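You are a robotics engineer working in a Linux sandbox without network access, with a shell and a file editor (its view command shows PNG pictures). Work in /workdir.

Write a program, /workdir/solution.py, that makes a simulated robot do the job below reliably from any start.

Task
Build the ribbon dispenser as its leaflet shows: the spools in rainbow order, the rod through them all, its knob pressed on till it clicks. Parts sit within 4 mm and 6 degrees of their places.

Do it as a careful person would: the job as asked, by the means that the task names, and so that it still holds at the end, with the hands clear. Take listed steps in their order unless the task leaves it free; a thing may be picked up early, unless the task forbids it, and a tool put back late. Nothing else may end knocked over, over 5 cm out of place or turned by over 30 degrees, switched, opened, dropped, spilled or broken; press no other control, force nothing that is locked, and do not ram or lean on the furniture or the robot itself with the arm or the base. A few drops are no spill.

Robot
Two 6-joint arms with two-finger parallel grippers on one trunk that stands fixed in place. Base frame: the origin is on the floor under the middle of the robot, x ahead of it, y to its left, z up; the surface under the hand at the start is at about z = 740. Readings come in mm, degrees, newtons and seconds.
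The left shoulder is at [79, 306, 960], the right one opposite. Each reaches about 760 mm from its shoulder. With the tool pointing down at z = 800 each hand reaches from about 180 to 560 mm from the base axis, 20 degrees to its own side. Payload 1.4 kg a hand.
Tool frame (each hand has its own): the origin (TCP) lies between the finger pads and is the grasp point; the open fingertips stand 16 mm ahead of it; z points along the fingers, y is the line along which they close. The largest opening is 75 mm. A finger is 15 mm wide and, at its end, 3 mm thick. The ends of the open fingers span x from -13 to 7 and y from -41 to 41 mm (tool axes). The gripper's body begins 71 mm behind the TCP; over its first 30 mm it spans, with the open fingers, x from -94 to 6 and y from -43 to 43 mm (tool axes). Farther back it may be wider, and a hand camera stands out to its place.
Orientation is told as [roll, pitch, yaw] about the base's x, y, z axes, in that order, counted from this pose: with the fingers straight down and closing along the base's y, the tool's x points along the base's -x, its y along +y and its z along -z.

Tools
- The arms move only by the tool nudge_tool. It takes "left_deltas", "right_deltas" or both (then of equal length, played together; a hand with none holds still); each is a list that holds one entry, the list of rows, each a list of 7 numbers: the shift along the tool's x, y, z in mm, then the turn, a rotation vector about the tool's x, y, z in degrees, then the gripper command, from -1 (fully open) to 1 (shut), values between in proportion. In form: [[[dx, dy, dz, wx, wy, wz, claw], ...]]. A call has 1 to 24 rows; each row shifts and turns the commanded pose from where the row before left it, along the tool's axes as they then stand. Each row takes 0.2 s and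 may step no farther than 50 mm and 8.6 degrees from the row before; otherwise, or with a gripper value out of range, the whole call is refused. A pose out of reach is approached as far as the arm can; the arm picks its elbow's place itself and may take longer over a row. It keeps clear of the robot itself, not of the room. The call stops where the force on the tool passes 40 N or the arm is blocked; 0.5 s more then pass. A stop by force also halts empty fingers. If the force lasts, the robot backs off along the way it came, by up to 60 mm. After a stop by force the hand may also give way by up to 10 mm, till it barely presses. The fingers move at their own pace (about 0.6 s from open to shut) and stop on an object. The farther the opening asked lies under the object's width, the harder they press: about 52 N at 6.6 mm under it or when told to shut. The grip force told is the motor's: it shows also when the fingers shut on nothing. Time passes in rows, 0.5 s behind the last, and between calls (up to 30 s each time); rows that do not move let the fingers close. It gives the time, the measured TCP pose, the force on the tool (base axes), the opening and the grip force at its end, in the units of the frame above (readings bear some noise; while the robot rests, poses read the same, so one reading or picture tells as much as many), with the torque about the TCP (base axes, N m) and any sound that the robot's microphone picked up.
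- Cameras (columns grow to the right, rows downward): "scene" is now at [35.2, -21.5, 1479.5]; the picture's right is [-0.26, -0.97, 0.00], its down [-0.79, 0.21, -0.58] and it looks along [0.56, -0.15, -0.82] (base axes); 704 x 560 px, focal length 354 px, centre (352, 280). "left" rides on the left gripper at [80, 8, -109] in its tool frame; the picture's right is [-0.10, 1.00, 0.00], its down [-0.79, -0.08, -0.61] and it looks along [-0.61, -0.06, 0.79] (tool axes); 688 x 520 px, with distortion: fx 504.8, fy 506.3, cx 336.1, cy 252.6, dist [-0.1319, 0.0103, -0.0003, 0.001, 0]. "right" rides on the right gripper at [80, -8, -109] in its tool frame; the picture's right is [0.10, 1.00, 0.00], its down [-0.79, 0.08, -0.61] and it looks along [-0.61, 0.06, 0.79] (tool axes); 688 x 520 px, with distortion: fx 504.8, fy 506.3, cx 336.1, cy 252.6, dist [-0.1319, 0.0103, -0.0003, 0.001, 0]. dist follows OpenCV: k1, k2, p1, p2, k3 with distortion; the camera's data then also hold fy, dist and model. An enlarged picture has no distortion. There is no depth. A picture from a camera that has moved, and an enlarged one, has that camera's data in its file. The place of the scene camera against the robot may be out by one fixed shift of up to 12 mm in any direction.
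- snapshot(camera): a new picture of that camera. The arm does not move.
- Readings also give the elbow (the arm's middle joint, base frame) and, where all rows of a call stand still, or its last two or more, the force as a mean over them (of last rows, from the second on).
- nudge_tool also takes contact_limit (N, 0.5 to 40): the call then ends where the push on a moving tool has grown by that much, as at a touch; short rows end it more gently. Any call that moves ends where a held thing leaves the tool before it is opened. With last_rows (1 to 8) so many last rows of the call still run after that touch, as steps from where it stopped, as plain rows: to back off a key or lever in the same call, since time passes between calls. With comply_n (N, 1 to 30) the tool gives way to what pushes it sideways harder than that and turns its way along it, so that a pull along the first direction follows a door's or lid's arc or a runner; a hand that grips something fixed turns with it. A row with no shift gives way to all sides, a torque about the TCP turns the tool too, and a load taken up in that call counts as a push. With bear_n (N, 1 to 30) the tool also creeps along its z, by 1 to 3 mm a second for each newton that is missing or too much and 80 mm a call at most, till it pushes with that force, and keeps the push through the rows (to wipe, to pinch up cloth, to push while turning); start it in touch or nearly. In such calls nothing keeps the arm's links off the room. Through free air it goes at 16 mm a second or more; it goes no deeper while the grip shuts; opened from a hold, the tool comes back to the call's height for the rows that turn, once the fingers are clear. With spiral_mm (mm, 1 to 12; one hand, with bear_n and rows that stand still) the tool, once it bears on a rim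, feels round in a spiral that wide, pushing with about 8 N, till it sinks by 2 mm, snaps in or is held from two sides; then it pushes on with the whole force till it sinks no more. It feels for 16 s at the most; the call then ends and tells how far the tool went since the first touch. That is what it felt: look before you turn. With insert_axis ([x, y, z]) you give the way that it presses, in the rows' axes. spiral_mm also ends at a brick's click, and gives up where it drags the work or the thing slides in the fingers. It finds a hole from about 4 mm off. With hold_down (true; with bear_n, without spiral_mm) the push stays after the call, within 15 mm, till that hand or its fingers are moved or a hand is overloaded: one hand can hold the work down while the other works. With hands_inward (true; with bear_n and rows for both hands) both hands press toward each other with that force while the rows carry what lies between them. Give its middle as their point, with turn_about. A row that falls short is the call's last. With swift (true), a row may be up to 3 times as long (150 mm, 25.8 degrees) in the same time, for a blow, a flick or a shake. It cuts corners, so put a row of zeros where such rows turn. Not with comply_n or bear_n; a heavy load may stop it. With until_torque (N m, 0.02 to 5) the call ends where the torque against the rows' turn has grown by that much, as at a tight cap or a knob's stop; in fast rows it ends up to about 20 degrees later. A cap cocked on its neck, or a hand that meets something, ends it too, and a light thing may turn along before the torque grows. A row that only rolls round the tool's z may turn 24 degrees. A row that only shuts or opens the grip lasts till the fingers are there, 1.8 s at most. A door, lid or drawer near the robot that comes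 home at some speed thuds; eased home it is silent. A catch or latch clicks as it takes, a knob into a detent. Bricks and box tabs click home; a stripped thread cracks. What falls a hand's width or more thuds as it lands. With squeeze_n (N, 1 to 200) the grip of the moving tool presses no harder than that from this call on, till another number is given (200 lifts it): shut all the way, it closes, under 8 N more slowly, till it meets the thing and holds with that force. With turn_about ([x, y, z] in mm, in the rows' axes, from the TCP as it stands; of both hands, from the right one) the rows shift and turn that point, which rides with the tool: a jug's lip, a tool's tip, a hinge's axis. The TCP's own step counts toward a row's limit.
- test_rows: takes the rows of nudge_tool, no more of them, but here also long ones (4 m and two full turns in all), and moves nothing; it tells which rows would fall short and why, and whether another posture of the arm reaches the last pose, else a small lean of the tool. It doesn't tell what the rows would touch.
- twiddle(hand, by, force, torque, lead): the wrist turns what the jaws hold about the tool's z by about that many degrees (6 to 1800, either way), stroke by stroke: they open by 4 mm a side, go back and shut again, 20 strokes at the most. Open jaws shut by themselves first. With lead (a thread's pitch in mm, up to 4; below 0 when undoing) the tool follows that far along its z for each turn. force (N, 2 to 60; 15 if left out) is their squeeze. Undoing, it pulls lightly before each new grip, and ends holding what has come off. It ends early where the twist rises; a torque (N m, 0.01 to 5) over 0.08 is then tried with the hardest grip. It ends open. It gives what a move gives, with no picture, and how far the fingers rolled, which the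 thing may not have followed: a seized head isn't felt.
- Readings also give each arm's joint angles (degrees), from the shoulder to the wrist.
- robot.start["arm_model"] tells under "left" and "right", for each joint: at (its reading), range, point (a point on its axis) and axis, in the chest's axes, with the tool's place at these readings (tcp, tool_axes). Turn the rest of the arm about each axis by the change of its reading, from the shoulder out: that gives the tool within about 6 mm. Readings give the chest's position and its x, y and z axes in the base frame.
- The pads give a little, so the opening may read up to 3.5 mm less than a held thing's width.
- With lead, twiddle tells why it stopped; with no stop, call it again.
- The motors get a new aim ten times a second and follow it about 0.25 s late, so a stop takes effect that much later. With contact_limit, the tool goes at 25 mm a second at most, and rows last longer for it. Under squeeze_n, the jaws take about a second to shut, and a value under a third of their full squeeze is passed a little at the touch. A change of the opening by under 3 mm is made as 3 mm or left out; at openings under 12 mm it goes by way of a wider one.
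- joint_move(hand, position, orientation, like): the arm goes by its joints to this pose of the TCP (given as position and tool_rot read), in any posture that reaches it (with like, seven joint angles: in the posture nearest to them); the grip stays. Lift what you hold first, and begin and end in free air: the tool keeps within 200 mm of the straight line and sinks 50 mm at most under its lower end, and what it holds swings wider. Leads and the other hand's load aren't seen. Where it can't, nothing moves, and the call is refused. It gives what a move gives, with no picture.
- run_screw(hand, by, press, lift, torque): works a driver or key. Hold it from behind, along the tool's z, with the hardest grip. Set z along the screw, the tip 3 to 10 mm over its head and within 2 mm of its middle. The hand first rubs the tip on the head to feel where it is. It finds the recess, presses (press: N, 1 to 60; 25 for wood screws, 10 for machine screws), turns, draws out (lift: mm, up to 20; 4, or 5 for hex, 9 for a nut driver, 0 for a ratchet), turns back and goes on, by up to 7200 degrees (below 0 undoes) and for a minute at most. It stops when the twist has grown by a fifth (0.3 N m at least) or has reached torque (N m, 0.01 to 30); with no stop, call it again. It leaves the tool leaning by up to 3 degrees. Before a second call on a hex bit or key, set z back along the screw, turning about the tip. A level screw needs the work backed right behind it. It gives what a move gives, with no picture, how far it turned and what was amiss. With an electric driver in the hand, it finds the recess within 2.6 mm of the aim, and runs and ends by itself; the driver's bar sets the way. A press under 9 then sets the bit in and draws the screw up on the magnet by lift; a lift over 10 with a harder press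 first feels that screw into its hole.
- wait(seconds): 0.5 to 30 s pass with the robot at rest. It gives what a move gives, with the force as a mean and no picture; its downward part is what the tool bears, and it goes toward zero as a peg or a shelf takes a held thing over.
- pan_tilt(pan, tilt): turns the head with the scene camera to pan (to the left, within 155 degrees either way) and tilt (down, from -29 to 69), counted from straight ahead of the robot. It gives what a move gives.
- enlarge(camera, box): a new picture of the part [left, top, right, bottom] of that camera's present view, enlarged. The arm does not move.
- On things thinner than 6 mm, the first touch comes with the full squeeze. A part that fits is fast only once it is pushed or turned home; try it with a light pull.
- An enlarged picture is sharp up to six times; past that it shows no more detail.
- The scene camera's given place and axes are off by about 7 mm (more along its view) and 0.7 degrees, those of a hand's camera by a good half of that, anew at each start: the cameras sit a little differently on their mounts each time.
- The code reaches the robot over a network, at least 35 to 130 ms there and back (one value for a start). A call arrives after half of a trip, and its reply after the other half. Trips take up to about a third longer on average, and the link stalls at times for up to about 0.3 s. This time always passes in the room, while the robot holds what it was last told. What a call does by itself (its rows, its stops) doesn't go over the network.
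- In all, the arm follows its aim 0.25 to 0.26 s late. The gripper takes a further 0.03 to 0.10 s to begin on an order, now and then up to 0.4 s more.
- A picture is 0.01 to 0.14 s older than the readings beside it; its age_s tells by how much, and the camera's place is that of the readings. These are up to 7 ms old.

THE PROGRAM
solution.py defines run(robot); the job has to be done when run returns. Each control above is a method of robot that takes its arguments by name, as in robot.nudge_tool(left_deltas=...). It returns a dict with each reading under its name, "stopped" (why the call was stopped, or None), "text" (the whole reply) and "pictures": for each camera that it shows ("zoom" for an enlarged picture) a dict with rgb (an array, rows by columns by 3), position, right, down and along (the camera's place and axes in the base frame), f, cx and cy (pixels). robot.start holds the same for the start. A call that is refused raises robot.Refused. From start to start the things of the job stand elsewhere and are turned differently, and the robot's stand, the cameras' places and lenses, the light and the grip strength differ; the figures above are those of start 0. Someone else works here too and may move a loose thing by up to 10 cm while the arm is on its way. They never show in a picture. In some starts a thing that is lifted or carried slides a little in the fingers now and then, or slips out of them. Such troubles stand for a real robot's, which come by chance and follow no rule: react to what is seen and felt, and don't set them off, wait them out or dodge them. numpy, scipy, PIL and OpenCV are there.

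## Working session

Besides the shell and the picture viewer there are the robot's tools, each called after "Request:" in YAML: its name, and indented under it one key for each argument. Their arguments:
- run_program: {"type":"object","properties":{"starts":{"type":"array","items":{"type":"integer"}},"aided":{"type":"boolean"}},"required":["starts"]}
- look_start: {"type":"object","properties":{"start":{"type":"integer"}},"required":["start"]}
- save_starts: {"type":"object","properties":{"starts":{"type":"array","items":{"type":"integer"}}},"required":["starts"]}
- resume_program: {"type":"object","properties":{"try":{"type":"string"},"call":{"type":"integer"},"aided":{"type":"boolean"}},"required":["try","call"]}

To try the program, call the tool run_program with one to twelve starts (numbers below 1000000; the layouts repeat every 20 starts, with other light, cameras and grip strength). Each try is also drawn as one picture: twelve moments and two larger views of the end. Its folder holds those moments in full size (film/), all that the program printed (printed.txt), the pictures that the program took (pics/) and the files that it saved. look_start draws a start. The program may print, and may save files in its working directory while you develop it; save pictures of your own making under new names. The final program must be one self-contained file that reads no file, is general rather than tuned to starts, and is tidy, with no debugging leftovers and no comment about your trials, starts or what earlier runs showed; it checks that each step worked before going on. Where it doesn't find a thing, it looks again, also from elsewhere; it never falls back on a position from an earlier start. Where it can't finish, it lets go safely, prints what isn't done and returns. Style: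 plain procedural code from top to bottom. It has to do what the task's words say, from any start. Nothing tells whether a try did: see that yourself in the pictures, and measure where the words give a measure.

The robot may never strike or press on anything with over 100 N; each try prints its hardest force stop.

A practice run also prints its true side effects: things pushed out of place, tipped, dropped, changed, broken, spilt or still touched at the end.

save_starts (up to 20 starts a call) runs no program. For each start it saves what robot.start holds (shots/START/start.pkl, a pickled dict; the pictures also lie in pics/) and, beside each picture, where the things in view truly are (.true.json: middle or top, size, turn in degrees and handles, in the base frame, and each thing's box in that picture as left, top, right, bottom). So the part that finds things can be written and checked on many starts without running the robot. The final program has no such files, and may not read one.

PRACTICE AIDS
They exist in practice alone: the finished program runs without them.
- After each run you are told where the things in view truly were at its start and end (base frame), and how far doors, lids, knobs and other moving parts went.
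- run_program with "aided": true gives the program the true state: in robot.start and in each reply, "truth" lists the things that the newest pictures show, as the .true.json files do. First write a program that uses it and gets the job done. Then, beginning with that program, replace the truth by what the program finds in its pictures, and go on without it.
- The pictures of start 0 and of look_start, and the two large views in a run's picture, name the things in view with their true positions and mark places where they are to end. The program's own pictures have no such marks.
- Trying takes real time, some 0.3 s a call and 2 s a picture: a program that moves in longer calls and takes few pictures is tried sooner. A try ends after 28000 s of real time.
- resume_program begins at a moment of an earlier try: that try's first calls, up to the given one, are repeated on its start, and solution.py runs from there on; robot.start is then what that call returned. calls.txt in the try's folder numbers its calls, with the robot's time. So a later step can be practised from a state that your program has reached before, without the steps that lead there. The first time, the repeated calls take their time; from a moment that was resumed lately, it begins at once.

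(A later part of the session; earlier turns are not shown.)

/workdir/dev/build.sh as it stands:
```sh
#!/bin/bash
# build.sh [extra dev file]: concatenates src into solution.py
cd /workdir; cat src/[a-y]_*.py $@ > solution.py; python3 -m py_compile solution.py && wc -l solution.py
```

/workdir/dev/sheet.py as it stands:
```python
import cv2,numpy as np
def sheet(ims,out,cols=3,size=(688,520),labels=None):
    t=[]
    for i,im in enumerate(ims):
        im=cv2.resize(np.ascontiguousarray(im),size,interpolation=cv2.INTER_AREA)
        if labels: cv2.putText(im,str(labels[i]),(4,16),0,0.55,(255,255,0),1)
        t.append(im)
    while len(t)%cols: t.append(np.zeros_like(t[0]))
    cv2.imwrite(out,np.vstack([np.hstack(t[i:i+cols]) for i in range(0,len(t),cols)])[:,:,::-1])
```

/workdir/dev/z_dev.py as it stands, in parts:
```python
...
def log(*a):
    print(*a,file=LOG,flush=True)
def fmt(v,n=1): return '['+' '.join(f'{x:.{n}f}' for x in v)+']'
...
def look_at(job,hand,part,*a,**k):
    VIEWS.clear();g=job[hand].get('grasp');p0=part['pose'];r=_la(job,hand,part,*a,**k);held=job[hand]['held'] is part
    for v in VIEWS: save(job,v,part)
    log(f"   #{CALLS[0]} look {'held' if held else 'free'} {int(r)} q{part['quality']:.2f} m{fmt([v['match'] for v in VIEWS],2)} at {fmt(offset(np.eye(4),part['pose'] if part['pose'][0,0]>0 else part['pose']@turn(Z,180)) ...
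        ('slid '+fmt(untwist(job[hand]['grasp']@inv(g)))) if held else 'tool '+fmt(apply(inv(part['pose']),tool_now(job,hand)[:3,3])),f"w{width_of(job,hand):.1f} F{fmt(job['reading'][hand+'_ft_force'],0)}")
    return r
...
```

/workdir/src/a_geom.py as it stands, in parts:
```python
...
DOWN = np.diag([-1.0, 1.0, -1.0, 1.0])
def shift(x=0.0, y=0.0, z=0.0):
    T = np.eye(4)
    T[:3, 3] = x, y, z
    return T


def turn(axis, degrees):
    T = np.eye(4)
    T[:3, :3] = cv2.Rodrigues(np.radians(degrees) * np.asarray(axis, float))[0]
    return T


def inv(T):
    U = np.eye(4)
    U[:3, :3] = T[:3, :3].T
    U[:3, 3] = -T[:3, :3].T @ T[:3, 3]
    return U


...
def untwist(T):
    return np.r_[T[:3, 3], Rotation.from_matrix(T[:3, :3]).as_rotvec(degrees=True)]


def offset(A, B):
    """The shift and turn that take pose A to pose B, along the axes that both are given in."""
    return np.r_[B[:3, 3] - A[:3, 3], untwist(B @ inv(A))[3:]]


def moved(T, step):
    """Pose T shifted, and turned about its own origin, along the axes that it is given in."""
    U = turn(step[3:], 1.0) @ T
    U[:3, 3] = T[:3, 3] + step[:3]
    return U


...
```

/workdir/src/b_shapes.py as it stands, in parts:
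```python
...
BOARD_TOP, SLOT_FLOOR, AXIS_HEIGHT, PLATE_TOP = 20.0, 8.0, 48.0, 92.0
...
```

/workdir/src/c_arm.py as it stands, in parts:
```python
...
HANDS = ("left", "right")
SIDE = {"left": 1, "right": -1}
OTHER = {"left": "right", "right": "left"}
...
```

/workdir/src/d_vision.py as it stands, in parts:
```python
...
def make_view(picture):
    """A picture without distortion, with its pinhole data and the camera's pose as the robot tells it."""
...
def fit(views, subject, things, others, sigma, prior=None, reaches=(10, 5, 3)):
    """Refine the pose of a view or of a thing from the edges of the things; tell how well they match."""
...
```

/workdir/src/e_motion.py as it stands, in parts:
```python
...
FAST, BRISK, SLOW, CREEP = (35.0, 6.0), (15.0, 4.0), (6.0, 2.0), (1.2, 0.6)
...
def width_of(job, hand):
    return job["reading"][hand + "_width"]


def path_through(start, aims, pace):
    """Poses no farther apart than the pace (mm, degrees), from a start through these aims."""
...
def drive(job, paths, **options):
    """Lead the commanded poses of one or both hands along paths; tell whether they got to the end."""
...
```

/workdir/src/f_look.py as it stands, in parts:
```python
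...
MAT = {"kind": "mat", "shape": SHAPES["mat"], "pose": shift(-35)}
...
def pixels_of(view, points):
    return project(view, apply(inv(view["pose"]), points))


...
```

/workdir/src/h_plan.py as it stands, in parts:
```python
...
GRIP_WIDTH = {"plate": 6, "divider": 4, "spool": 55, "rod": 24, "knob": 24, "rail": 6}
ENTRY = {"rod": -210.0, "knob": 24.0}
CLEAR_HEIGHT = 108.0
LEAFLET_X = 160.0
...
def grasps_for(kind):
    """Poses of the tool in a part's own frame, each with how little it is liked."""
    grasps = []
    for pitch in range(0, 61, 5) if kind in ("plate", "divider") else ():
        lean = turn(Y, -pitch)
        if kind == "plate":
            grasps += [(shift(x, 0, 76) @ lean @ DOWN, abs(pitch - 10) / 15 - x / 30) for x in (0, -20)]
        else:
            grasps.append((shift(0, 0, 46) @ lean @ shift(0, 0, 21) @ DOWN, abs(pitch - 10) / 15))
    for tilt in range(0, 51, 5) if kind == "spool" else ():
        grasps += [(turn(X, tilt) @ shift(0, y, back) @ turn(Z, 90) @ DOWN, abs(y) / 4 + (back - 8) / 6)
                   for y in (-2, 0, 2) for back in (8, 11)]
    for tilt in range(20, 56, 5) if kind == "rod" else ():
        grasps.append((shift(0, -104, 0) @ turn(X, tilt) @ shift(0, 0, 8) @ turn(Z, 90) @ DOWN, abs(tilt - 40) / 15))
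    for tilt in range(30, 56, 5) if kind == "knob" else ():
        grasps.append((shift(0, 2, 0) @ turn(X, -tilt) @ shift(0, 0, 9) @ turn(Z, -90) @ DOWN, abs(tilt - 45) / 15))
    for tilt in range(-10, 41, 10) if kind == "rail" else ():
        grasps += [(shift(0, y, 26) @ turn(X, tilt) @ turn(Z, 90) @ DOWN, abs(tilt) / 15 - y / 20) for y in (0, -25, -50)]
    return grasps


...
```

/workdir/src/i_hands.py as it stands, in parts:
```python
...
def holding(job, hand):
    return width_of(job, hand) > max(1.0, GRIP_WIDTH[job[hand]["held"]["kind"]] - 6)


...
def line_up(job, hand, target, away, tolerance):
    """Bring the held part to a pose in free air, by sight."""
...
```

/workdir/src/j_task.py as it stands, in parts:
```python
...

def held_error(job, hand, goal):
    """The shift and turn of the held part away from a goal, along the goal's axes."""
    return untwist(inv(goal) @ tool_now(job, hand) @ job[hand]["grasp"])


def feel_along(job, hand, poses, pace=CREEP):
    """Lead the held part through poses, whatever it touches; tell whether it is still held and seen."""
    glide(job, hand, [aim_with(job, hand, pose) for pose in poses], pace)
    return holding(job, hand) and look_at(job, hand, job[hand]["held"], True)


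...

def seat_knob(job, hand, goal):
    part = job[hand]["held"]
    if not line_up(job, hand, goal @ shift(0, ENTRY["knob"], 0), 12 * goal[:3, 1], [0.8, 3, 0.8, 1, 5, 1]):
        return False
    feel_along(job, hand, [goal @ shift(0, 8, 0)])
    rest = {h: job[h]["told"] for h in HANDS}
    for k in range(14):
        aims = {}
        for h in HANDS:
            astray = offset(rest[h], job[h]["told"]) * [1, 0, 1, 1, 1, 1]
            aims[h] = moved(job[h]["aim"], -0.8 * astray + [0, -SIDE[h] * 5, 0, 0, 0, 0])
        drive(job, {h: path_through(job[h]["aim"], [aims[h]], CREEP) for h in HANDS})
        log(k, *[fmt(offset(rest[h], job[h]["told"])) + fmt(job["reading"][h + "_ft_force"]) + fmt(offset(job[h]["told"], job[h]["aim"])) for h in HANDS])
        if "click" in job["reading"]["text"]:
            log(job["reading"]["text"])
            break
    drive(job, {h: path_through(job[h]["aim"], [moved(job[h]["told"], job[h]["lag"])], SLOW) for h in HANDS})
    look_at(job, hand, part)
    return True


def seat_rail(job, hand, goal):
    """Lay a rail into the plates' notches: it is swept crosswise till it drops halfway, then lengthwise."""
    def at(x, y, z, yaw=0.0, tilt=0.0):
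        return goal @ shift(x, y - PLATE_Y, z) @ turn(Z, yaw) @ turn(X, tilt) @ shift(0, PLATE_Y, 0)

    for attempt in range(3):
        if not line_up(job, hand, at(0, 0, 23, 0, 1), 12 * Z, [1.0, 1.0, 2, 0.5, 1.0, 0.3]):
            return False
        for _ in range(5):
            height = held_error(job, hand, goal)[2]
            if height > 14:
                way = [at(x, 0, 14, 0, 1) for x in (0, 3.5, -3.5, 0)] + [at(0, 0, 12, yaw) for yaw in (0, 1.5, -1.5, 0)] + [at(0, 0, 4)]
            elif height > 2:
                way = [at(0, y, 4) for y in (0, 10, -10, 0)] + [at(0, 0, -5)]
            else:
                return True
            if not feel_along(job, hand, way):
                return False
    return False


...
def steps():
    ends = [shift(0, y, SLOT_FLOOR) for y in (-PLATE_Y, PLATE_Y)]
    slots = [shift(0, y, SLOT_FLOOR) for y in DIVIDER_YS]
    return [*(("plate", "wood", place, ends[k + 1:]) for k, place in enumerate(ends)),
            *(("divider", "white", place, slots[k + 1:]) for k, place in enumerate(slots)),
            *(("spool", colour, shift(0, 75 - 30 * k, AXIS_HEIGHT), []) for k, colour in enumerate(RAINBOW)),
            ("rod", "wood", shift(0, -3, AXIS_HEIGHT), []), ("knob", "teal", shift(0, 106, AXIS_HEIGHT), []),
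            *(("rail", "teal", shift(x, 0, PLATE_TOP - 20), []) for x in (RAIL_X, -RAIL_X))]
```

Request:
resume_program:
  try: "013_start12"
  call: 484

```text
start 12: the program ran to its end; ended at 628 s after 13 calls; force stops 0; side effects: rd rod is still touched; rd knob is still touched; picture: runs/014_start12/film.png
truly, at the start (base frame, mm): wooden end plate middle [445.0, 340.0, 788.0], turned -90.0 degrees; wooden end plate middle [445.0, 295.0, 788.0], turned -90.0 degrees; white divider middle [490.0, 240.0, 783.0], turned -90.0 degrees; white divider middle [490.0, 195.0, 783.0], turned -90.0 degrees; white divider middle [490.0, 150.0, 783.0], turned -90.0 degrees; white divider middle [395.0, 240.0, 783.0], turned -90.0 degrees; white divider middle [395.0, 195.0, 783.0], turned -90.0 degrees; red satin spool middle [390.0, -290.0, 774.0], turned -180.0 degrees; orange satin spool middle [490.0, -220.0, 774.0], turned -180.0 degrees; yellow satin spool middle [390.0, -360.0, 774.0], turned -180.0 degrees; green satin spool middle [490.0, -360.0, 774.0], turned -180.0 degrees; blue satin spool middle [390.0, -220.0, 774.0], turned -180.0 degrees; purple satin spool middle [490.0, -290.0, 774.0], turned -180.0 degrees; wooden spool rod middle [285.0, -29.0, 762.0], turned -16.0 degrees; teal notched rail middle [310.0, -285.0, 756.0], turned -90.0 degrees; teal notched rail middle [260.0, -285.0, 756.0], turned -90.0 degrees
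truly, at the end (base frame, mm): wooden end plate middle [414.0, 84.0, 797.0], turned -89.0 degrees; wooden end plate middle [418.0, -99.0, 804.0], turned -89.0 degrees; white divider middle [414.0, 56.0, 791.0], turned -89.0 degrees; white divider middle [414.0, 24.0, 791.0], turned -89.0 degrees; white divider middle [415.0, -6.0, 792.0], turned -89.0 degrees; white divider middle [416.0, -36.0, 793.0], turned -89.0 degrees; white divider middle [416.0, -66.0, 794.0], turned -89.0 degrees; red satin spool middle [414.0, 69.0, 794.0], turned 11.0 degrees; orange satin spool middle [415.0, 39.0, 794.0], turned 2.0 degrees; yellow satin spool middle [415.0, 8.0, 794.0], turned 1.0 degrees; green satin spool middle [416.0, -22.0, 794.0], turned 0.0 degrees; blue satin spool middle [417.0, -51.0, 795.0], turned -145.0 degrees; purple satin spool middle [418.0, -82.0, 797.0], turned -116.0 degrees; wooden spool rod middle [417.0, -16.0, 799.0], turned 124.0 degrees; teal notched rail middle [305.0, -269.0, 756.0], turned -90.0 degrees; teal notched rail middle [255.0, -270.0, 756.0], turned -90.0 degrees
```

```bash
cd /workdir; cat runs/014_start12/trace.txt; grep BOARD runs/014_start12/log.txt
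```

```text
485 nudge 611.4 l15 [310.1 187.2 816.6][4.6 -43.3 -95.3]F[-0.4 -0.7 0.5]w38.1 g0.0 | [421.8 -133.5 798.7][3.3 -39.8 88.4]F[-0.9 -1.2 -0.3]w22.5 g53.8 |
487 nudge 613.5 l6 [309.4 185.3 788.0][3.4 -44.4 -93.8]F[0.2 0.3 1.4]w38.1 g0.1 | [421.8 -133.4 798.8][3.3 -39.8 88.5]F[0.0 -0.8 -0.2]w22.5 g54.4 |
489 nudge 616.1 l5 [310.1 185.4 763.2][3.4 -43.5 -93.6]F[-0.5 0.0 2.5]w38.1 g0.0 | [421.8 -133.3 798.8][3.3 -39.8 88.5]F[-1.4 0.0 0.2]w22.5 g53.8 |
491 nudge 618.2 l2 [310.2 185.2 763.3][3.5 -43.3 -93.6]F[1.4 1.2 -0.1]w34.2 g54.1 | [421.9 -133.3 798.8][3.2 -39.8 88.5]F[-0.8 0.1 -0.1]w22.5 g54.1 |
493 nudge 620.9 l3 [307.4 191.4 765.8][2.9 -40.9 -93.0]F[3.0 -3.0 -13.8]w34.2 g53.7 | [420.8 -131.5 799.5][3.5 -40.1 88.4]F[4.2 -0.8 -1.8]w22.5 g54.1 |
495 nudge 624.3 l14 [418.1 121.6 871.2][4.2 -43.7 -93.3]F[-1.1 0.5 0.8]w22.5 g54.7 | [420.7 -127.4 805.6][3.4 -41.6 88.7]F[-2.0 -0.6 1.1]w22.5 g54.2 |
497 nudge 628.5 l11 [417.8 117.0 810.8][3.1 -40.7 -94.6]F[-0.8 1.4 -1.3]w22.5 g54.1 | [420.4 -127.7 805.2][3.4 -41.5 88.7]F[-2.1 -0.6 0.8]w22.5 g54.4 |
   BOARD [-2.99 5.30 0.00 0.00 0.00 0.01]
```

```bash
cd /workdir; ls runs/013_start12/pics | grep -i "zoom.png" | head -8 | tr '\n' ' '; cat > /tmp/t.py <<'E'
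import sys;sys.path.insert(0,'/workdir/dev')
from lib import *
from PIL import Image
def load(f):
    d=json.load(open(f[:-4]+'.json'));d['rgb']=np.array(Image.open(f).convert('RGB'));return d
job=pickle.load(open('/workdir/runs/013_start12/ck14.pkl','rb'))[3]
ims=[]
for f in sorted(glob.glob('/workdir/runs/013_start12/pics/*zoom.png')):
    p=load(f)
    if p['position'][2]<1400: continue
    v=dict(make_view(p),pose=job['scene']['pose']);out=[]
    for t in (dict(job['board']),dict(MAT)):
        p0=t['pose'];best=None
        for dy in (0,8,15,22):
            t['pose']=shift(-3,dy,0)@p0
            r=fit([v],t,[t],[x for x in job['parts']+[job['board']] if x['kind']!=t['kind']],[4,4,.01,.01,.01,1],None,(10,5,3))
            out.append((t['kind'],round(r['match'],2),untwist(t['pose']@inv(p0))[[0,1,5]]))
    print(f[-14:]);[print('  ',*o) for o in out];ims.append(p['rgb'])
sheet(ims,'/tmp/a.png',len(ims),(600,450))
E
timeout 100 python3 -u /tmp/t.py
```

```text
492_zoom.png 503_zoom.png 506_zoom.png 509_zoom.png 512_zoom.png 515_zoom.png 518_zoom.png 521_zoom.png s/503_zoom.png
   board 0.91 [-0.39 -0.02 -0.01]
   board 0.59 [-0.34  7.09 -0.01]
   board 0.59 [-0.31 15.73 -0.01]
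   board 0.57 [-0.32 24.14 -0.04]
   mat 0.8 [ 0.02 -0.21 -0.01]
   mat 0.53 [0.02 8.52 0.  ]
   mat 0.8 [ 0.02 19.79 -0.01]
   mat 0.8 [ 0.02 19.79 -0.01]
s/541_zoom.png
   board 0.55 [-3.4   0.4   0.03]
   board 0.78 [-3.45  6.02  0.03]
   board 0.5 [-3.39 10.77  0.01]
   board 0.5 [-3.37 21.79  0.02]
   mat 0.48 [-3.18 -1.42  0.04]
   mat 0.74 [-3.18  5.92  0.05]
   mat 0.47 [-3.19 14.57  0.04]
   mat 0.73 [-3.2  25.91  0.05]
s/589_zoom.png
   board 0.52 [-4.41 -1.54  0.48]
   board 0.42 [-4.48  8.23  0.43]
   board 0.5 [-4.53 15.1   0.42]
   board 0.66 [-4.58 21.14  0.41]
   mat 0.81 [-5.18  3.2   0.14]
   mat 0.81 [-5.18  3.2   0.14]
   mat 0.53 [-5.21 17.47  0.13]
   mat 0.81 [-5.23 23.2   0.14]
s/590_zoom.png
   board 0.72 [-3.87 -3.13  0.75]
   board 0.6 [-4.12  8.41  0.48]
   board 0.57 [-4.39 18.14  0.42]
   board 0.73 [-4.45 21.27  0.42]
   mat 0.76 [-5.06  3.37  0.16]
   mat 0.76 [-5.06  3.37  0.16]
   mat 0.78 [-5.1  23.49  0.16]
   mat 0.78 [-5.1  23.49  0.16]
s/591_zoom.png
   board 0.59 [-4.35 -8.57  0.39]
   board 0.65 [-4.33 13.47  0.25]
   board 0.77 [-4.48 17.32  0.35]
   board 0.73 [-4.43 22.88  0.33]
   mat 0.63 [-5.05  3.07  0.13]
   mat 0.63 [-5.05  3.07  0.13]
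   mat 0.69 [-5.07 23.11  0.13]
   mat 0.7 [-5.07 23.11  0.13]
```

```bash
cd /workdir
cat > /tmp/t.py <<'E'
import sys;sys.path.insert(0,'/workdir/dev')
from lib import *
ims=[]
for f in ('013_start12/v0486','013_start12/v0490','013_start12/v0492'):
    ims.append(cv2.imread(f'/workdir/runs/{f}.jpg')[130:330,270:470,::-1])
im=cv2.imread('/workdir/runs/013_start12/film/11_966s.png');print(im.shape)
v,parts=pickle.load(open('/workdir/runs/011_start12/fm7.pkl','rb'))
for f in sorted(glob.glob('/workdir/runs/011_start12/fm*.pkl')):
    v,parts=pickle.load(open(f,'rb'));u,w=pixels_of(v,np.array([[-110,200,10.]]))[0].astype(int);print(f,u,w,v['pose'][:3,3])
    if 60<u<v['rgb'].shape[1]-60 and 60<w<v['rgb'].shape[0]-60: ims.append(np.clip(v['rgb'][w-60:w+60,u-60:u+60]*1.3,0,255).astype(np.uint8))
sheet(ims,'/tmp/a.png',3,(400,400))
E
timeout 100 python3 -u /tmp/t.py
```

```text
(400, 640, 3)
/workdir/runs/011_start12/fm11.pkl 368 -59 [-136.43  189.45  340.55]
/workdir/runs/011_start12/fm18.pkl 1379 -489 [-129.37 -190.71  335.35]
/workdir/runs/011_start12/fm7.pkl 564 394 [-390.58   25.03  727.12]
```

View /tmp/a.png

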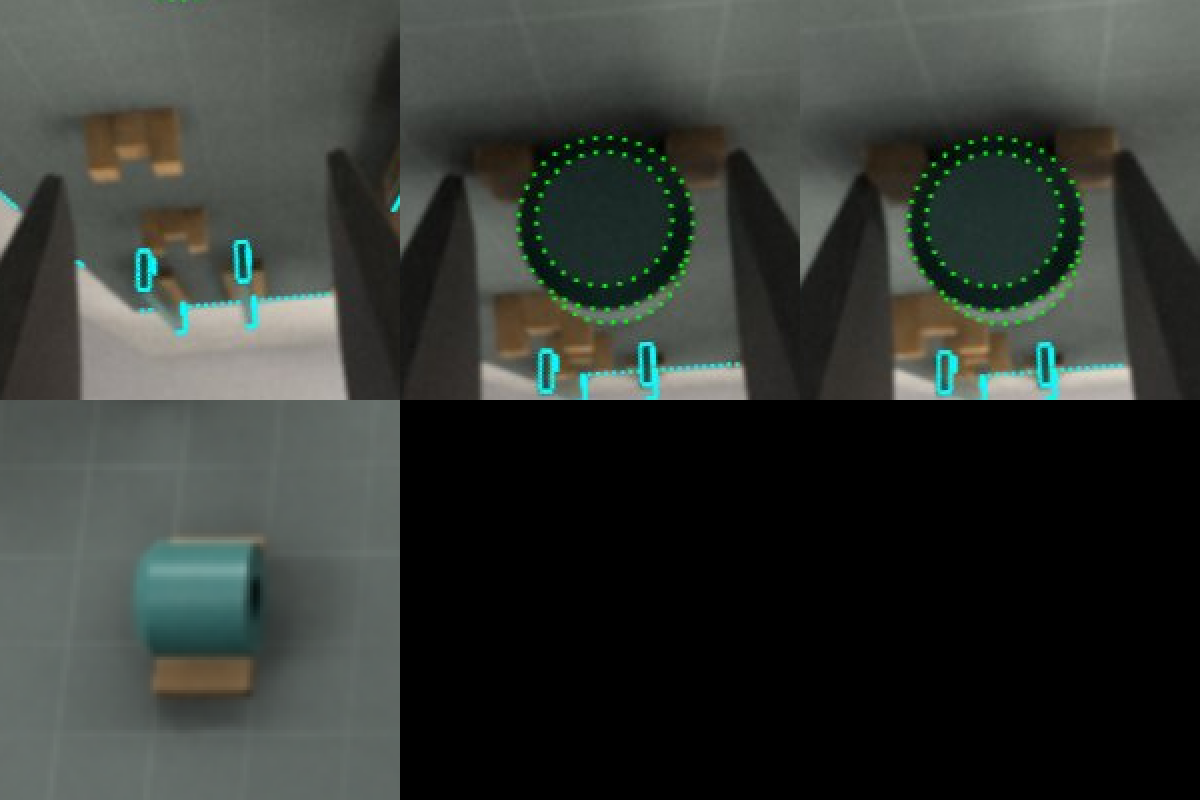

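```bash
cd /workdir; python3 - <<'E'
p='src/h_plan.py';s=open(p).read()
s=s.replace('''shift(0, 2, 0) @ turn(X, -tilt) @ shift(0, 0, 9) @ turn(Z, -90) @ DOWN, abs''','''shift(0, 2, -5.5) @ turn(X, -tilt) @ turn(Z, -90) @ DOWN @ shift(*-FINGER_CORNER), abs''')
s=s.replace('CLEAR_HEIGHT = 108.0','FINGER_CORNER = np.array([6.6, 0, 15.5])\nCLEAR_HEIGHT = 108.0')
open(p,'w').write(s)
p='src/i_hands.py';s=open(p).read()
s=s.replace('''    return width_of(job, hand) > max(1.0, GRIP_WIDTH[job[hand]["held"]["kind"]] - 6)''','''    width = GRIP_WIDTH[job[hand]["held"]["kind"]]
    return max(1.0, width - 6) < width_of(job, hand) < width + 3''')
open(p,'w').write(s)
p='src/j_task.py';s=open(p).read()
s=s.replace('''        log(k, *[fmt(offset(rest[h], job[h]["told"])) + fmt(job["reading"][h + "_ft_force"]) + fmt(offset(job[h]["told"], job[h]["aim"])) for h in HANDS])
''','''        log(k, *[fmt(offset(rest[h], job[h]["told"])) + fmt(job["reading"][h + "_ft_force"],0) + fmt(offset(job[h]["told"], job[h]["aim"]),0) for h in HANDS])
        pickle.dump((job["reading"], {h: job[h] for h in HANDS}), open(f"press{k}.pkl", "wb"))
''').replace("for k in range(14):","for k in range(20):")
open(p,'w').write(s)
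E
echo '{"last":15,"resume":"/workdir/runs/013_start12/ck14.pkl"}' > dev/cfg.json; dev/build.sh dev/z_dev.py
```

```text
1486 solution.py
```

Request:
resume_program:
  try: "013_start12"
  call: 484

```text
start 12: the program ran to its end; ended at 678 s after 47 calls; force stops 0; side effects: none; picture: runs/015_start12/film.png
truly, at the start (base frame, mm): wooden end plate middle [445.0, 340.0, 788.0], turned -90.0 degrees; wooden end plate middle [445.0, 295.0, 788.0], turned -90.0 degrees; white divider middle [490.0, 240.0, 783.0], turned -90.0 degrees; white divider middle [490.0, 195.0, 783.0], turned -90.0 degrees; white divider middle [490.0, 150.0, 783.0], turned -90.0 degrees; white divider middle [395.0, 240.0, 783.0], turned -90.0 degrees; white divider middle [395.0, 195.0, 783.0], turned -90.0 degrees; red satin spool middle [390.0, -290.0, 774.0], turned -180.0 degrees; orange satin spool middle [490.0, -220.0, 774.0], turned -180.0 degrees; yellow satin spool middle [390.0, -360.0, 774.0], turned -180.0 degrees; green satin spool middle [490.0, -360.0, 774.0], turned -180.0 degrees; blue satin spool middle [390.0, -220.0, 774.0], turned -180.0 degrees; purple satin spool middle [490.0, -290.0, 774.0], turned -180.0 degrees; wooden spool rod middle [285.0, -29.0, 762.0], turned -16.0 degrees; teal notched rail middle [310.0, -285.0, 756.0], turned -90.0 degrees; teal notched rail middle [260.0, -285.0, 756.0], turned -90.0 degrees
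truly, at the end (base frame, mm): wooden end plate middle [421.0, 71.0, 796.0], turned -90.0 degrees; wooden end plate middle [421.0, -111.0, 796.0], turned -90.0 degrees; white divider middle [421.0, 40.0, 791.0], turned -90.0 degrees; white divider middle [421.0, 10.0, 791.0], turned -90.0 degrees; white divider middle [421.0, -20.0, 791.0], turned -90.0 degrees; white divider middle [420.0, -50.0, 791.0], turned -90.0 degrees; white divider middle [421.0, -80.0, 791.0], turned -90.0 degrees; red satin spool middle [421.0, 56.0, 794.0], turned 180.0 degrees; orange satin spool middle [422.0, 27.0, 794.0], turned 0.0 degrees; yellow satin spool middle [422.0, -5.0, 794.0], turned 0.0 degrees; green satin spool middle [421.0, -36.0, 794.0], turned -180.0 degrees; blue satin spool middle [422.0, -63.0, 794.0], turned 0.0 degrees; purple satin spool middle [423.0, -95.0, 794.0], turned 0.0 degrees; wooden spool rod middle [421.0, -23.0, 793.0], turned 0.0 degrees; teal notched rail middle [310.0, -285.0, 756.0], turned -90.0 degrees; teal notched rail middle [260.0, -285.0, 756.0], turned -90.0 degrees
```

```bash
cd /workdir; grep -v " view " runs/015_start12/log.txt | cut -c1-200 | tail -n +5
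```

```text
   #490 look free 1 q0.91 m[0.53] at [-110.1 200.6 12.3 0.7 0.0 -0.3] tool [-1.0 7.7 9.3] w38.1 F[-0 -0 1]
   #492 look held 1 q0.86 m[0.53] at [-111.8 200.2 13.5 0.5 0.3 0.2] slid [-1.4 -1.2 -0.7 -0.1 -0.3 -0.6] w22.8 F[-0 0 -0]
   #496 look held 1 q0.83 m[0.62] at [-2.2 131.9 119.2 0.4 0.2 0.2] slid [-0.4 -0.0 0.4 0.1 0.3 0.1] w22.8 F[-1 0 0]
   #498 look held 1 q0.88 m[0.61] at [0.3 129.2 48.7 -0.4 -0.0 0.6] slid [0.1 0.0 -0.1 -0.5 -0.1 -0.5] w22.8 F[-0 1 1]
   #500 look held 1 q0.88 m[0.62] at [-0.1 116.4 47.5 0.0 0.1 -0.4] slid [0.0 -0.0 -0.1 0.3 -0.1 0.3] w22.8 F[-2 0 0]
0 [0.4 -5.1 0.0 -0.1 0.1 0.0][-2 1 0][-0 1 -3 0 -0 -0] [-0.5 2.1 -0.2 0.0 0.2 -0.1][-1 -2 -1][3 5 -1 0 -0 -0]
1 [0.9 -6.3 -0.4 0.7 0.2 0.3][-1 2 1][-1 -3 -3 -1 -1 -0] [-0.7 2.5 -0.4 -0.6 0.3 -0.2][-2 -4 0][4 10 -1 1 -1 0]
2 [0.9 -7.2 -0.4 0.8 0.4 0.7][2 4 3][-2 -7 -3 -1 -1 -1] [-1.4 2.5 -1.1 -1.5 0.4 -0.5][-2 -5 1][5 15 0 2 -1 1]
3 [1.0 -7.7 -0.1 1.0 0.2 0.9][1 5 5][-3 -11 -3 -2 -1 -2] [-1.6 2.7 -1.5 -1.5 0.4 -0.5][1 -5 1][6 20 2 3 -1 1]
4 [1.0 -8.1 -0.3 1.1 -0.0 1.0][1 7 4][-3 -16 -2 -3 -1 -3] [-1.3 2.8 -1.9 -1.5 0.6 -0.6][-2 -7 1][7 25 3 5 -2 2]
5 [1.0 -8.5 -0.4 1.1 -0.0 0.7][-2 8 5][-4 -20 -2 -4 -1 -3] [-1.2 3.0 -1.9 -1.5 0.5 -0.5][-1 -9 2][8 30 5 6 -2 2]
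6 [0.8 -9.7 -0.5 1.0 0.1 0.8][0 10 7][-5 -24 -2 -5 -1 -4] [-0.9 3.1 -2.3 -1.4 0.3 -0.4][-1 -8 3][9 34 7 7 -2 2]
7 [0.9 -10.2 -0.6 0.9 -0.0 0.6][-3 12 6][-6 -29 -1 -5 -1 -4] [-0.8 3.2 -2.4 -1.3 0.4 -0.5][-3 -11 4][10 39 9 8 -3 3]
8 [1.1 -10.3 -0.8 1.0 0.4 0.6][-2 12 8][-7 -34 -1 -6 -1 -5] [-0.8 3.6 -2.3 -1.3 0.6 -0.6][-4 -12 4][10 44 10 9 -3 3]
9 [1.2 -11.1 -0.8 0.9 0.4 0.8][-2 14 9][-8 -38 0 -7 -2 -5] [-0.7 3.7 -2.3 -1.3 0.5 -0.6][-1 -13 6][11 49 12 10 -4 4]
10 [1.4 -11.6 -0.8 0.9 0.3 0.9][-3 15 11][-9 -42 1 -8 -2 -6] [-0.6 3.9 -2.5 -1.2 0.3 -0.8][-3 -15 6][11 54 14 11 -4 4]
11 [1.3 -12.2 -1.2 0.9 0.2 0.9][-2 18 11][-10 -47 2 -8 -2 -7] [-0.5 3.9 -2.3 -1.2 0.4 -0.7][-4 -16 6][12 59 16 12 -4 5]
   #513 SOUND snap
12 [1.1 -13.4 -0.8 0.8 0.2 0.8][-2 17 13][-11 -51 2 -9 -2 -8] [-0.4 4.1 -2.3 -1.2 0.4 -0.7][-4 -19 6][12 63 18 13 -4 5]
13 [1.2 -14.1 -0.8 1.0 0.3 0.9][-3 19 12][-12 -55 3 -10 -3 -8] [-0.4 4.5 -2.0 -1.3 0.6 -0.8][-2 -18 6][12 68 20 14 -5 6]
14 [1.4 -14.6 -0.9 1.1 0.2 0.5][-3 21 13][-13 -59 4 -11 -3 -9] [-0.2 4.7 -2.0 -1.3 0.7 -0.7][-4 -20 7][12 73 21 15 -5 7]
15 [1.3 -15.1 -0.8 1.1 0.3 0.8][-2 23 14][-14 -64 4 -11 -3 -9] [-0.1 5.0 -1.9 -1.2 0.7 -0.6][-3 -22 9][12 78 23 16 -6 7]
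16 [1.4 -15.6 -0.8 1.2 0.3 0.8][-2 24 16][-15 -68 5 -12 -3 -10] [0.3 5.4 -2.2 -1.2 0.7 -0.7][-3 -24 9][12 82 24 17 -6 8]
17 [1.8 -16.2 -0.9 1.0 0.3 1.0][-2 26 17][-17 -73 5 -13 -3 -11] [0.4 5.8 -2.2 -1.2 0.4 -1.0][-4 -25 10][12 87 26 18 -7 9]
18 [1.6 -17.1 -1.2 1.1 0.1 0.8][-2 26 17][-18 -77 6 -14 -3 -11] [0.4 5.8 -2.2 -1.2 0.4 -0.8][-6 -26 11][11 92 28 19 -7 9]
19 [1.7 -18.6 -2.2 0.9 0.2 0.7][-4 28 18][-19 -80 8 -15 -4 -12] [0.5 6.2 -2.1 -1.1 0.3 -0.6][-5 -27 11][11 96 30 20 -7 10]
   #522 look held 1 q0.89 m[0.59] at [0.7 108.5 47.3 -0.6 0.7 -0.2] slid [1.2 0.1 -2.4 0.5 -2.7 0.5] w22.8 F[-1 2 3]
   #531 look free 1 q0.84 m[0.61] at [0.7 108.2 48.0 -0.5 0.7 0.0] tool [-0.6 5.2 46.7] w32.7 F[1 0 -0]
== step 15 at call 531 clock 677.9 real 121
```

```bash
cd /workdir; python3 -c "
import pickle,cv2
r=pickle.load(open('runs/015_start12/press12.pkl','rb'))[0];print([k for k in r]);print(r['text'][:200],'...',r['text'][-200:]);print(r.get('sound'))
im=cv2.imread('runs/015_start12/film.png');print(im.shape);h=im.shape[0];cv2.imwrite('/tmp/a.png',im[int(h*0.55):])"
```

```text
['stopped', 'text', 'clock', 'left_position', 'left_tool_rot', 'left_ft_force', 'left_wrist_torque', 'left_width', 'left_gripper_force', 'left_joint angles', 'left_elbow', 'right_position', 'right_tool_rot', 'right_ft_force', 'right_wrist_torque', 'right_width', 'right_gripper_force', 'right_joint angles', 'right_elbow', "left joints allow a turn about the tool's z of", "right joints allow a turn about the tool's z of", 'chest position', 'chest axes', 'head pan, tilt', 'heard', 'pictures']
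clock: 652.7
left_position: [421.3, 85.9, 801.0]
left_tool_rot: [3.5, -43.8, -93.7]
left_ft_force: [-1.9, 17.3, 12.9]
left_wrist_torque: [0.16, 0.05, -0.07]
left_width: 22.8
left_gripper_force: 53.9
l ... nts allow a turn about the tool's z of: [190.0, -40.0]
chest position: [-0.2, 0.2, 960.0]
chest axes: [[1.0, 0.0, 0.0004], [0.0, 1.0, 0.0], [-0.0004, 0.0, 1.0]]
head pan, tilt: [0.0, 62.1]
heard: snap
None
(1000, 1280, 3)
```

View /tmp/a.png

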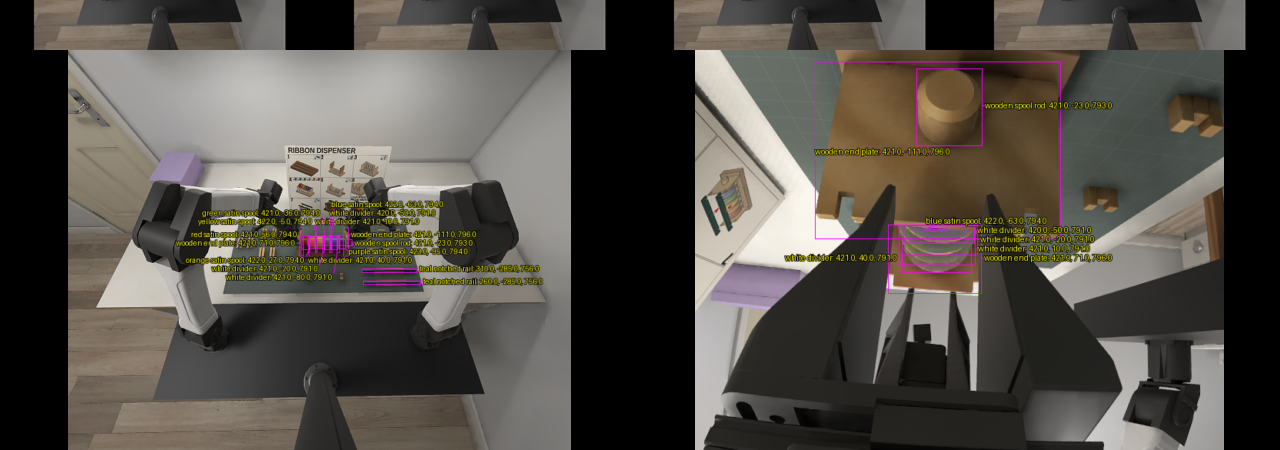

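```bash
cd /workdir
python3 - <<'E'
p='src/j_task.py';s=open(p).read()
a=s.index('def seat_knob');b=s.index('def seat_rail')
s=s[:a]+'''def seat_knob(job, hand, goal):
    """Slip the knob over the rod's tip, then press with both hands till it clicks."""
    for attempt in range(3):
        if not line_up(job, hand, goal @ shift(0, ENTRY["knob"], 0), 12 * goal[:3, 1], [0.8, 3, 0.8, 1, 5, 1]):
            return False
        way = [goal @ shift(attempt * np.sin(k), 16 - k, attempt * np.cos(k)) for k in range(17)]
        if not feel_along(job, hand, way, (2.0, 1.0)):
            return False
        if (held_error(job, hand, goal) - held_error(job, OTHER[hand], goal @ inv(KNOB_ON_ROD)))[1] < 9:
            break
    else:
        return False
    rest, clicked = {h: job[h]["told"] for h in HANDS}, False
    inward = {h: np.r_[-SIDE[h] * (job["kit"] @ goal)[:3, 1], 0, 0, 0] for h in HANDS}
    for _ in range(20):
        astray = {h: offset(rest[h], job[h]["told"]) for h in HANDS}
        drift = (astray["left"] + astray["right"]) / 2
        astray = {h: astray[h] + inward[h] * (inward[h] @ (drift / 2 - astray[h])) for h in HANDS}
        force = max(-inward[h][:3] @ job["reading"][h + "_ft_force"] for h in HANDS)
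        if clicked or force > 32 or max(np.abs(astray[h]).max() for h in HANDS) > 6:
            break
        drive(job, {h: path_through(job[h]["aim"], [moved(job[h]["aim"], 6 * inward[h] - 0.8 * astray[h])], (2.0, 1.0)) for h in HANDS})
        clicked = any(word in str(job["reading"].get("heard")) for word in ("snap", "click"))
    drive(job, {h: path_through(job[h]["aim"], [moved(job[h]["told"], job[h]["lag"])], SLOW) for h in HANDS})
    look_at(job, hand, job[hand]["held"])
    return clicked


'''+s[b:]
s=s.replace('''def held_error''','''KNOB_ON_ROD = shift(0, 111, 0)


def held_error''',1).replace('shift(0, 106, AXIS_HEIGHT)','shift(0, -3, AXIS_HEIGHT) @ KNOB_ON_ROD')
open(p,'w').write(s)
E
sed -i 's/ENTRY = {"rod": -210.0, "knob": 24.0}/ENTRY = {"rod": -210.0, "knob": 22.0}/' src/h_plan.py
echo '{"last":99,"resume":"/workdir/runs/015_start12/ck15.pkl","calls":680}' > dev/cfg.json; dev/build.sh dev/z_dev.py
```

```text
1495 solution.py
```

Request:
resume_program:
  try: "015_start12"
  call: 531

```text
start 12: the program ran to its end; ended at 949 s after 141 calls; force stops 0; side effects: none; picture: runs/016_start12/film.png
truly, at the start (base frame, mm): wooden end plate middle [445.0, 340.0, 788.0], turned -90.0 degrees; wooden end plate middle [445.0, 295.0, 788.0], turned -90.0 degrees; white divider middle [490.0, 240.0, 783.0], turned -90.0 degrees; white divider middle [490.0, 195.0, 783.0], turned -90.0 degrees; white divider middle [490.0, 150.0, 783.0], turned -90.0 degrees; white divider middle [395.0, 240.0, 783.0], turned -90.0 degrees; white divider middle [395.0, 195.0, 783.0], turned -90.0 degrees; red satin spool middle [390.0, -290.0, 774.0], turned -180.0 degrees; orange satin spool middle [490.0, -220.0, 774.0], turned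 -180.0 degrees; yellow satin spool middle [390.0, -360.0, 774.0], turned -180.0 degrees; green satin spool middle [490.0, -360.0, 774.0], turned -180.0 degrees; blue satin spool middle [390.0, -220.0, 774.0], turned -180.0 degrees; purple satin spool middle [490.0, -290.0, 774.0], turned -180.0 degrees; wooden spool rod middle [285.0, -29.0, 762.0], turned -16.0 degrees; teal notched rail middle [310.0, -285.0, 756.0], turned -90.0 degrees; teal notched rail middle [260.0, -285.0, 756.0], turned -90.0 degrees
truly, at the end (base frame, mm): wooden end plate middle [421.0, 71.0, 796.0], turned -90.0 degrees; wooden end plate middle [421.0, -111.0, 796.0], turned -90.0 degrees; white divider middle [422.0, 40.0, 791.0], turned -90.0 degrees; white divider middle [421.0, 10.0, 791.0], turned -90.0 degrees; white divider middle [421.0, -20.0, 791.0], turned -90.0 degrees; white divider middle [420.0, -50.0, 791.0], turned -90.0 degrees; white divider middle [421.0, -80.0, 791.0], turned -90.0 degrees; red satin spool middle [422.0, 56.0, 794.0], turned -180.0 degrees; orange satin spool middle [422.0, 27.0, 794.0], turned 39.0 degrees; yellow satin spool middle [422.0, -5.0, 794.0], turned 0.0 degrees; green satin spool middle [422.0, -36.0, 794.0], turned -179.0 degrees; blue satin spool middle [422.0, -63.0, 794.0], turned 171.0 degrees; purple satin spool middle [423.0, -94.0, 794.0], turned 0.0 degrees; wooden spool rod middle [421.0, -24.0, 793.0], turned 0.0 degrees; teal notched rail middle [384.0, -20.0, 828.0], turned -90.0 degrees; teal notched rail middle [458.0, -19.0, 828.0], turned -90.0 degrees
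FAILED 16
```

```bash
cd /workdir; grep -v " view " runs/016_start12/log.txt | cut -c1-170 | sed 's/look //' | head -42
```

```text
== step 15 at call 531 clock 677.9 real 104
  #531 take right teal rail cost 1.3 [-161 -266 26 91 20 -4] -> [37 0 98 90 20 -0]
   #534 free 1 q0.99 m[0.67] at [-159.4 -265.4 0.0 0.3 -2.5 -0.0] tool [3.8 2.9 79.5] w19.5 F[1 0 0]
   #536 free 1 q0.99 m[0.77] at [-159.8 -265.8 0.1 0.3 -2.1 -0.1] tool [1.3 -0.3 49.8] w19.5 F[-1 -0 0]
   #538 free 1 q0.99 m[0.75] at [-159.7 -266.2 0.2 0.3 -2.2 -0.1] tool [1.3 0.6 51.3] w19.5 F[0 1 1]
   #540 free 1 q0.97 m[0.73] at [-159.9 -266.6 0.5 0.2 -2.2 -0.1] tool [-0.1 0.4 24.9] w19.5 F[2 -1 -1]
   #542 held 1 q0.90 m[0.70] at [-160.4 -267.7 5.8 -2.5 -2.1 -0.1] slid [-1.9 0.7 -4.9 -0.2 2.7 -0.0] w5.1 F[-0 0 1]
   #547 held 1 q0.89 m[0.62 0.63] at [37.0 1.7 103.9 2.4 -0.9 -0.6] slid [-0.2 0.3 5.6 0.8 -2.3 0.1] w4.8 F[-2 -1 -1]
   #550 held 1 q0.92 m[0.62 0.64] at [35.4 3.3 97.9 0.8 0.0 0.1] slid [-0.2 -0.0 0.3 -0.2 0.0 -0.0] w4.8 F[3 1 1]
   #553 held 1 q0.92 m[0.63 0.63] at [37.7 -0.3 96.4 0.8 -0.1 0.0] slid [0.1 0.0 -0.3 0.0 0.0 0.0] w4.8 F[2 0 1]
   #557 held 1 q0.94 m[0.59 0.56] at [38.9 2.0 79.6 1.4 -0.0 -0.2] slid [0.5 0.1 0.1 -0.0 -0.1 -0.1] w4.8 F[1 0 3]
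   #561 held 1 q0.94 m[0.59 0.54] at [38.9 -1.6 72.3 0.1 -0.1 -0.1] slid [-0.1 0.0 0.1 -0.0 0.6 -0.0] w4.8 F[0 1 2]
   #567 free 1 q0.85 m[0.51 0.58] at [36.8 -0.8 72.3 -0.0 -0.5 -0.2] tool [1.9 -3.7 62.9] w13.8 F[3 2 -0]
== step 16 at call 567 clock 737.4 real 180
  #567 take right teal rail cost 0.0 [-110 -265 26 90 -0 -2] -> [-37 0 98 90 0 -0]
   #569 free 1 q0.99 m[0.80] at [-109.9 -264.9 0.1 0.2 -0.9 -0.0] tool [3.8 2.0 81.5] w19.8 F[-3 0 0]
   #571 free 1 q0.98 m[0.86] at [-109.8 -265.4 0.3 0.4 -0.8 -0.0] tool [1.6 0.1 50.8] w19.8 F[-0 -0 0]
   #573 free 1 q0.98 m[0.86] at [-109.7 -265.9 0.4 0.5 -1.1 -0.0] tool [1.0 1.4 50.3] w19.8 F[0 0 0]
   #575 free 1 q0.94 m[0.78] at [-109.4 -266.0 1.0 0.6 -1.6 -0.0] tool [0.3 0.6 26.3] w19.8 F[0 -0 1]
   #577 held 1 q0.97 m[0.64] at [-109.1 -266.1 2.7 -0.0 -3.4 -0.1] slid [0.0 0.7 -1.6 1.7 0.8 0.0] w5.1 F[-1 1 1]
   BOARD [0.48 -0.01 0.00 0.00 0.00 -0.12]
   #582 held 1 q0.83 m[0.65 0.66] at [-37.3 -4.9 101.6 -0.0 2.9 -0.2] slid [2.7 -0.1 5.4 -3.4 0.2 0.1] w4.8 F[-2 -1 -1]
   #585 held 1 q0.76 m[0.66 0.68] at [-39.7 2.7 93.1 1.1 0.4 0.0] slid [1.8 0.1 1.6 -0.2 -0.2 0.1] w4.8 F[1 1 0]
   #588 held 1 q0.81 m[0.66 0.68] at [-35.9 1.4 98.2 0.9 -0.3 -0.4] slid [-0.7 -0.0 -0.8 0.2 0.1 0.0] w4.8 F[0 1 0]
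   #591 held 1 q0.81 m[0.65 0.68] at [-35.6 0.5 96.7 1.3 -0.1 0.1] slid [0.2 0.0 0.1 -0.1 0.0 -0.0] w4.8 F[-6 -4 -0]
   #595 held 1 q0.80 m[0.67 0.63] at [-33.3 0.4 89.7 -0.2 -0.4 -0.6] slid [-1.9 -0.1 -1.6 -0.0 0.1 0.0] w4.8 F[2 1 5]
   #599 held 1 q0.79 m[0.66 0.61] at [-32.9 -1.1 90.8 -0.4 -0.5 -0.7] slid [-0.9 -0.1 -1.1 -0.3 0.5 -0.0] w4.8 F[2 2 5]
   #603 held 1 q0.80 m[0.67 0.62] at [-33.2 -2.0 90.8 -0.5 -1.2 -0.4] slid [-0.0 0.0 0.0 0.3 0.3 -0.0] w4.8 F[1 2 6]
   #607 held 1 q0.82 m[0.68 0.63] at [-34.1 -1.8 90.4 -0.3 -1.0 -0.5] slid [0.1 0.0 0.2 0.1 0.1 -0.0] w4.8 F[0 1 6]
   #611 held 1 q0.79 m[0.67 0.65] at [-37.3 -0.5 80.8 0.1 -0.1 -0.2] slid [-0.2 0.1 0.4 0.0 -0.1 -0.0] w4.8 F[1 2 1]
   #614 held 1 q0.79 m[0.66 0.68] at [-38.3 0.6 99.3 0.7 0.1 -0.1] slid [1.2 -0.1 0.3 -0.3 0.3 0.0] w4.8 F[-1 -1 0]
   #617 held 1 q0.82 m[0.64 0.68] at [-35.7 0.2 97.5 1.3 -0.3 -0.3] slid [0.0 0.1 0.2 0.2 -0.3 0.1] w4.8 F[-1 -1 -0]
   #621 held 1 q0.84 m[0.63 0.61] at [-35.1 4.1 86.4 2.8 -0.0 -0.5] slid [-1.3 -0.1 -1.4 0.1 -1.8 0.0] w4.8 F[1 1 5]
   #625 held 1 q0.83 m[0.62 0.61] at [-35.5 4.5 86.8 2.9 -0.1 -0.3] slid [-0.4 0.0 -0.3 0.0 -1.7 -0.0] w4.8 F[2 1 5]
   #629 held 1 q0.82 m[0.62 0.61] at [-35.6 3.9 86.5 2.8 -0.2 -0.1] slid [0.7 0.0 0.5 -0.1 -1.7 0.0] w4.8 F[1 0 4]
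   #633 held 1 q0.84 m[0.67 0.61] at [-37.1 -0.8 81.8 -0.3 0.4 -0.2] slid [-0.9 -0.0 -0.7 0.0 -0.0 -0.1] w4.8 F[3 3 4]
   #637 held 1 q0.82 m[0.67 0.63] at [-36.3 -0.4 72.4 -0.5 0.2 0.0] slid [-0.2 0.0 -0.5 -0.1 0.5 -0.0] w4.8 F[1 1 2]
   #640 held 1 q0.79 m[0.66 0.66] at [-38.8 -1.2 93.4 1.0 -0.1 -0.0] slid [1.3 0.1 2.1 0.2 -0.5 0.1] w4.8 F[1 1 0]
   #643 held 1 q0.84 m[0.65 0.66] at [-35.6 1.2 98.9 1.5 -0.0 -0.4] slid [0.4 -0.1 0.0 -0.1 -0.0 -0.0] w4.8 F[-1 -1 0]
   #646 held 1 q0.84 m[0.66 0.66] at [-36.4 0.2 97.1 1.0 -0.1 -0.2] slid [-0.0 -0.0 -0.0 0.1 0.1 0.0] w4.8 F[-2 -0 -0]
   #650 held 1 q0.83 m[0.62 0.61] at [-35.2 5.0 86.7 2.8 -0.2 -0.4] slid [-0.5 -0.0 -1.0 0.0 -1.5 0.1] w4.8 F[-6 -5 3]
   #654 held 1 q0.83 m[0.62 0.62] at [-35.5 3.0 86.5 2.8 -0.1 -0.3] slid [0.3 0.0 0.0 -0.0 -2.0 -0.0] w4.8 F[1 2 5]
```

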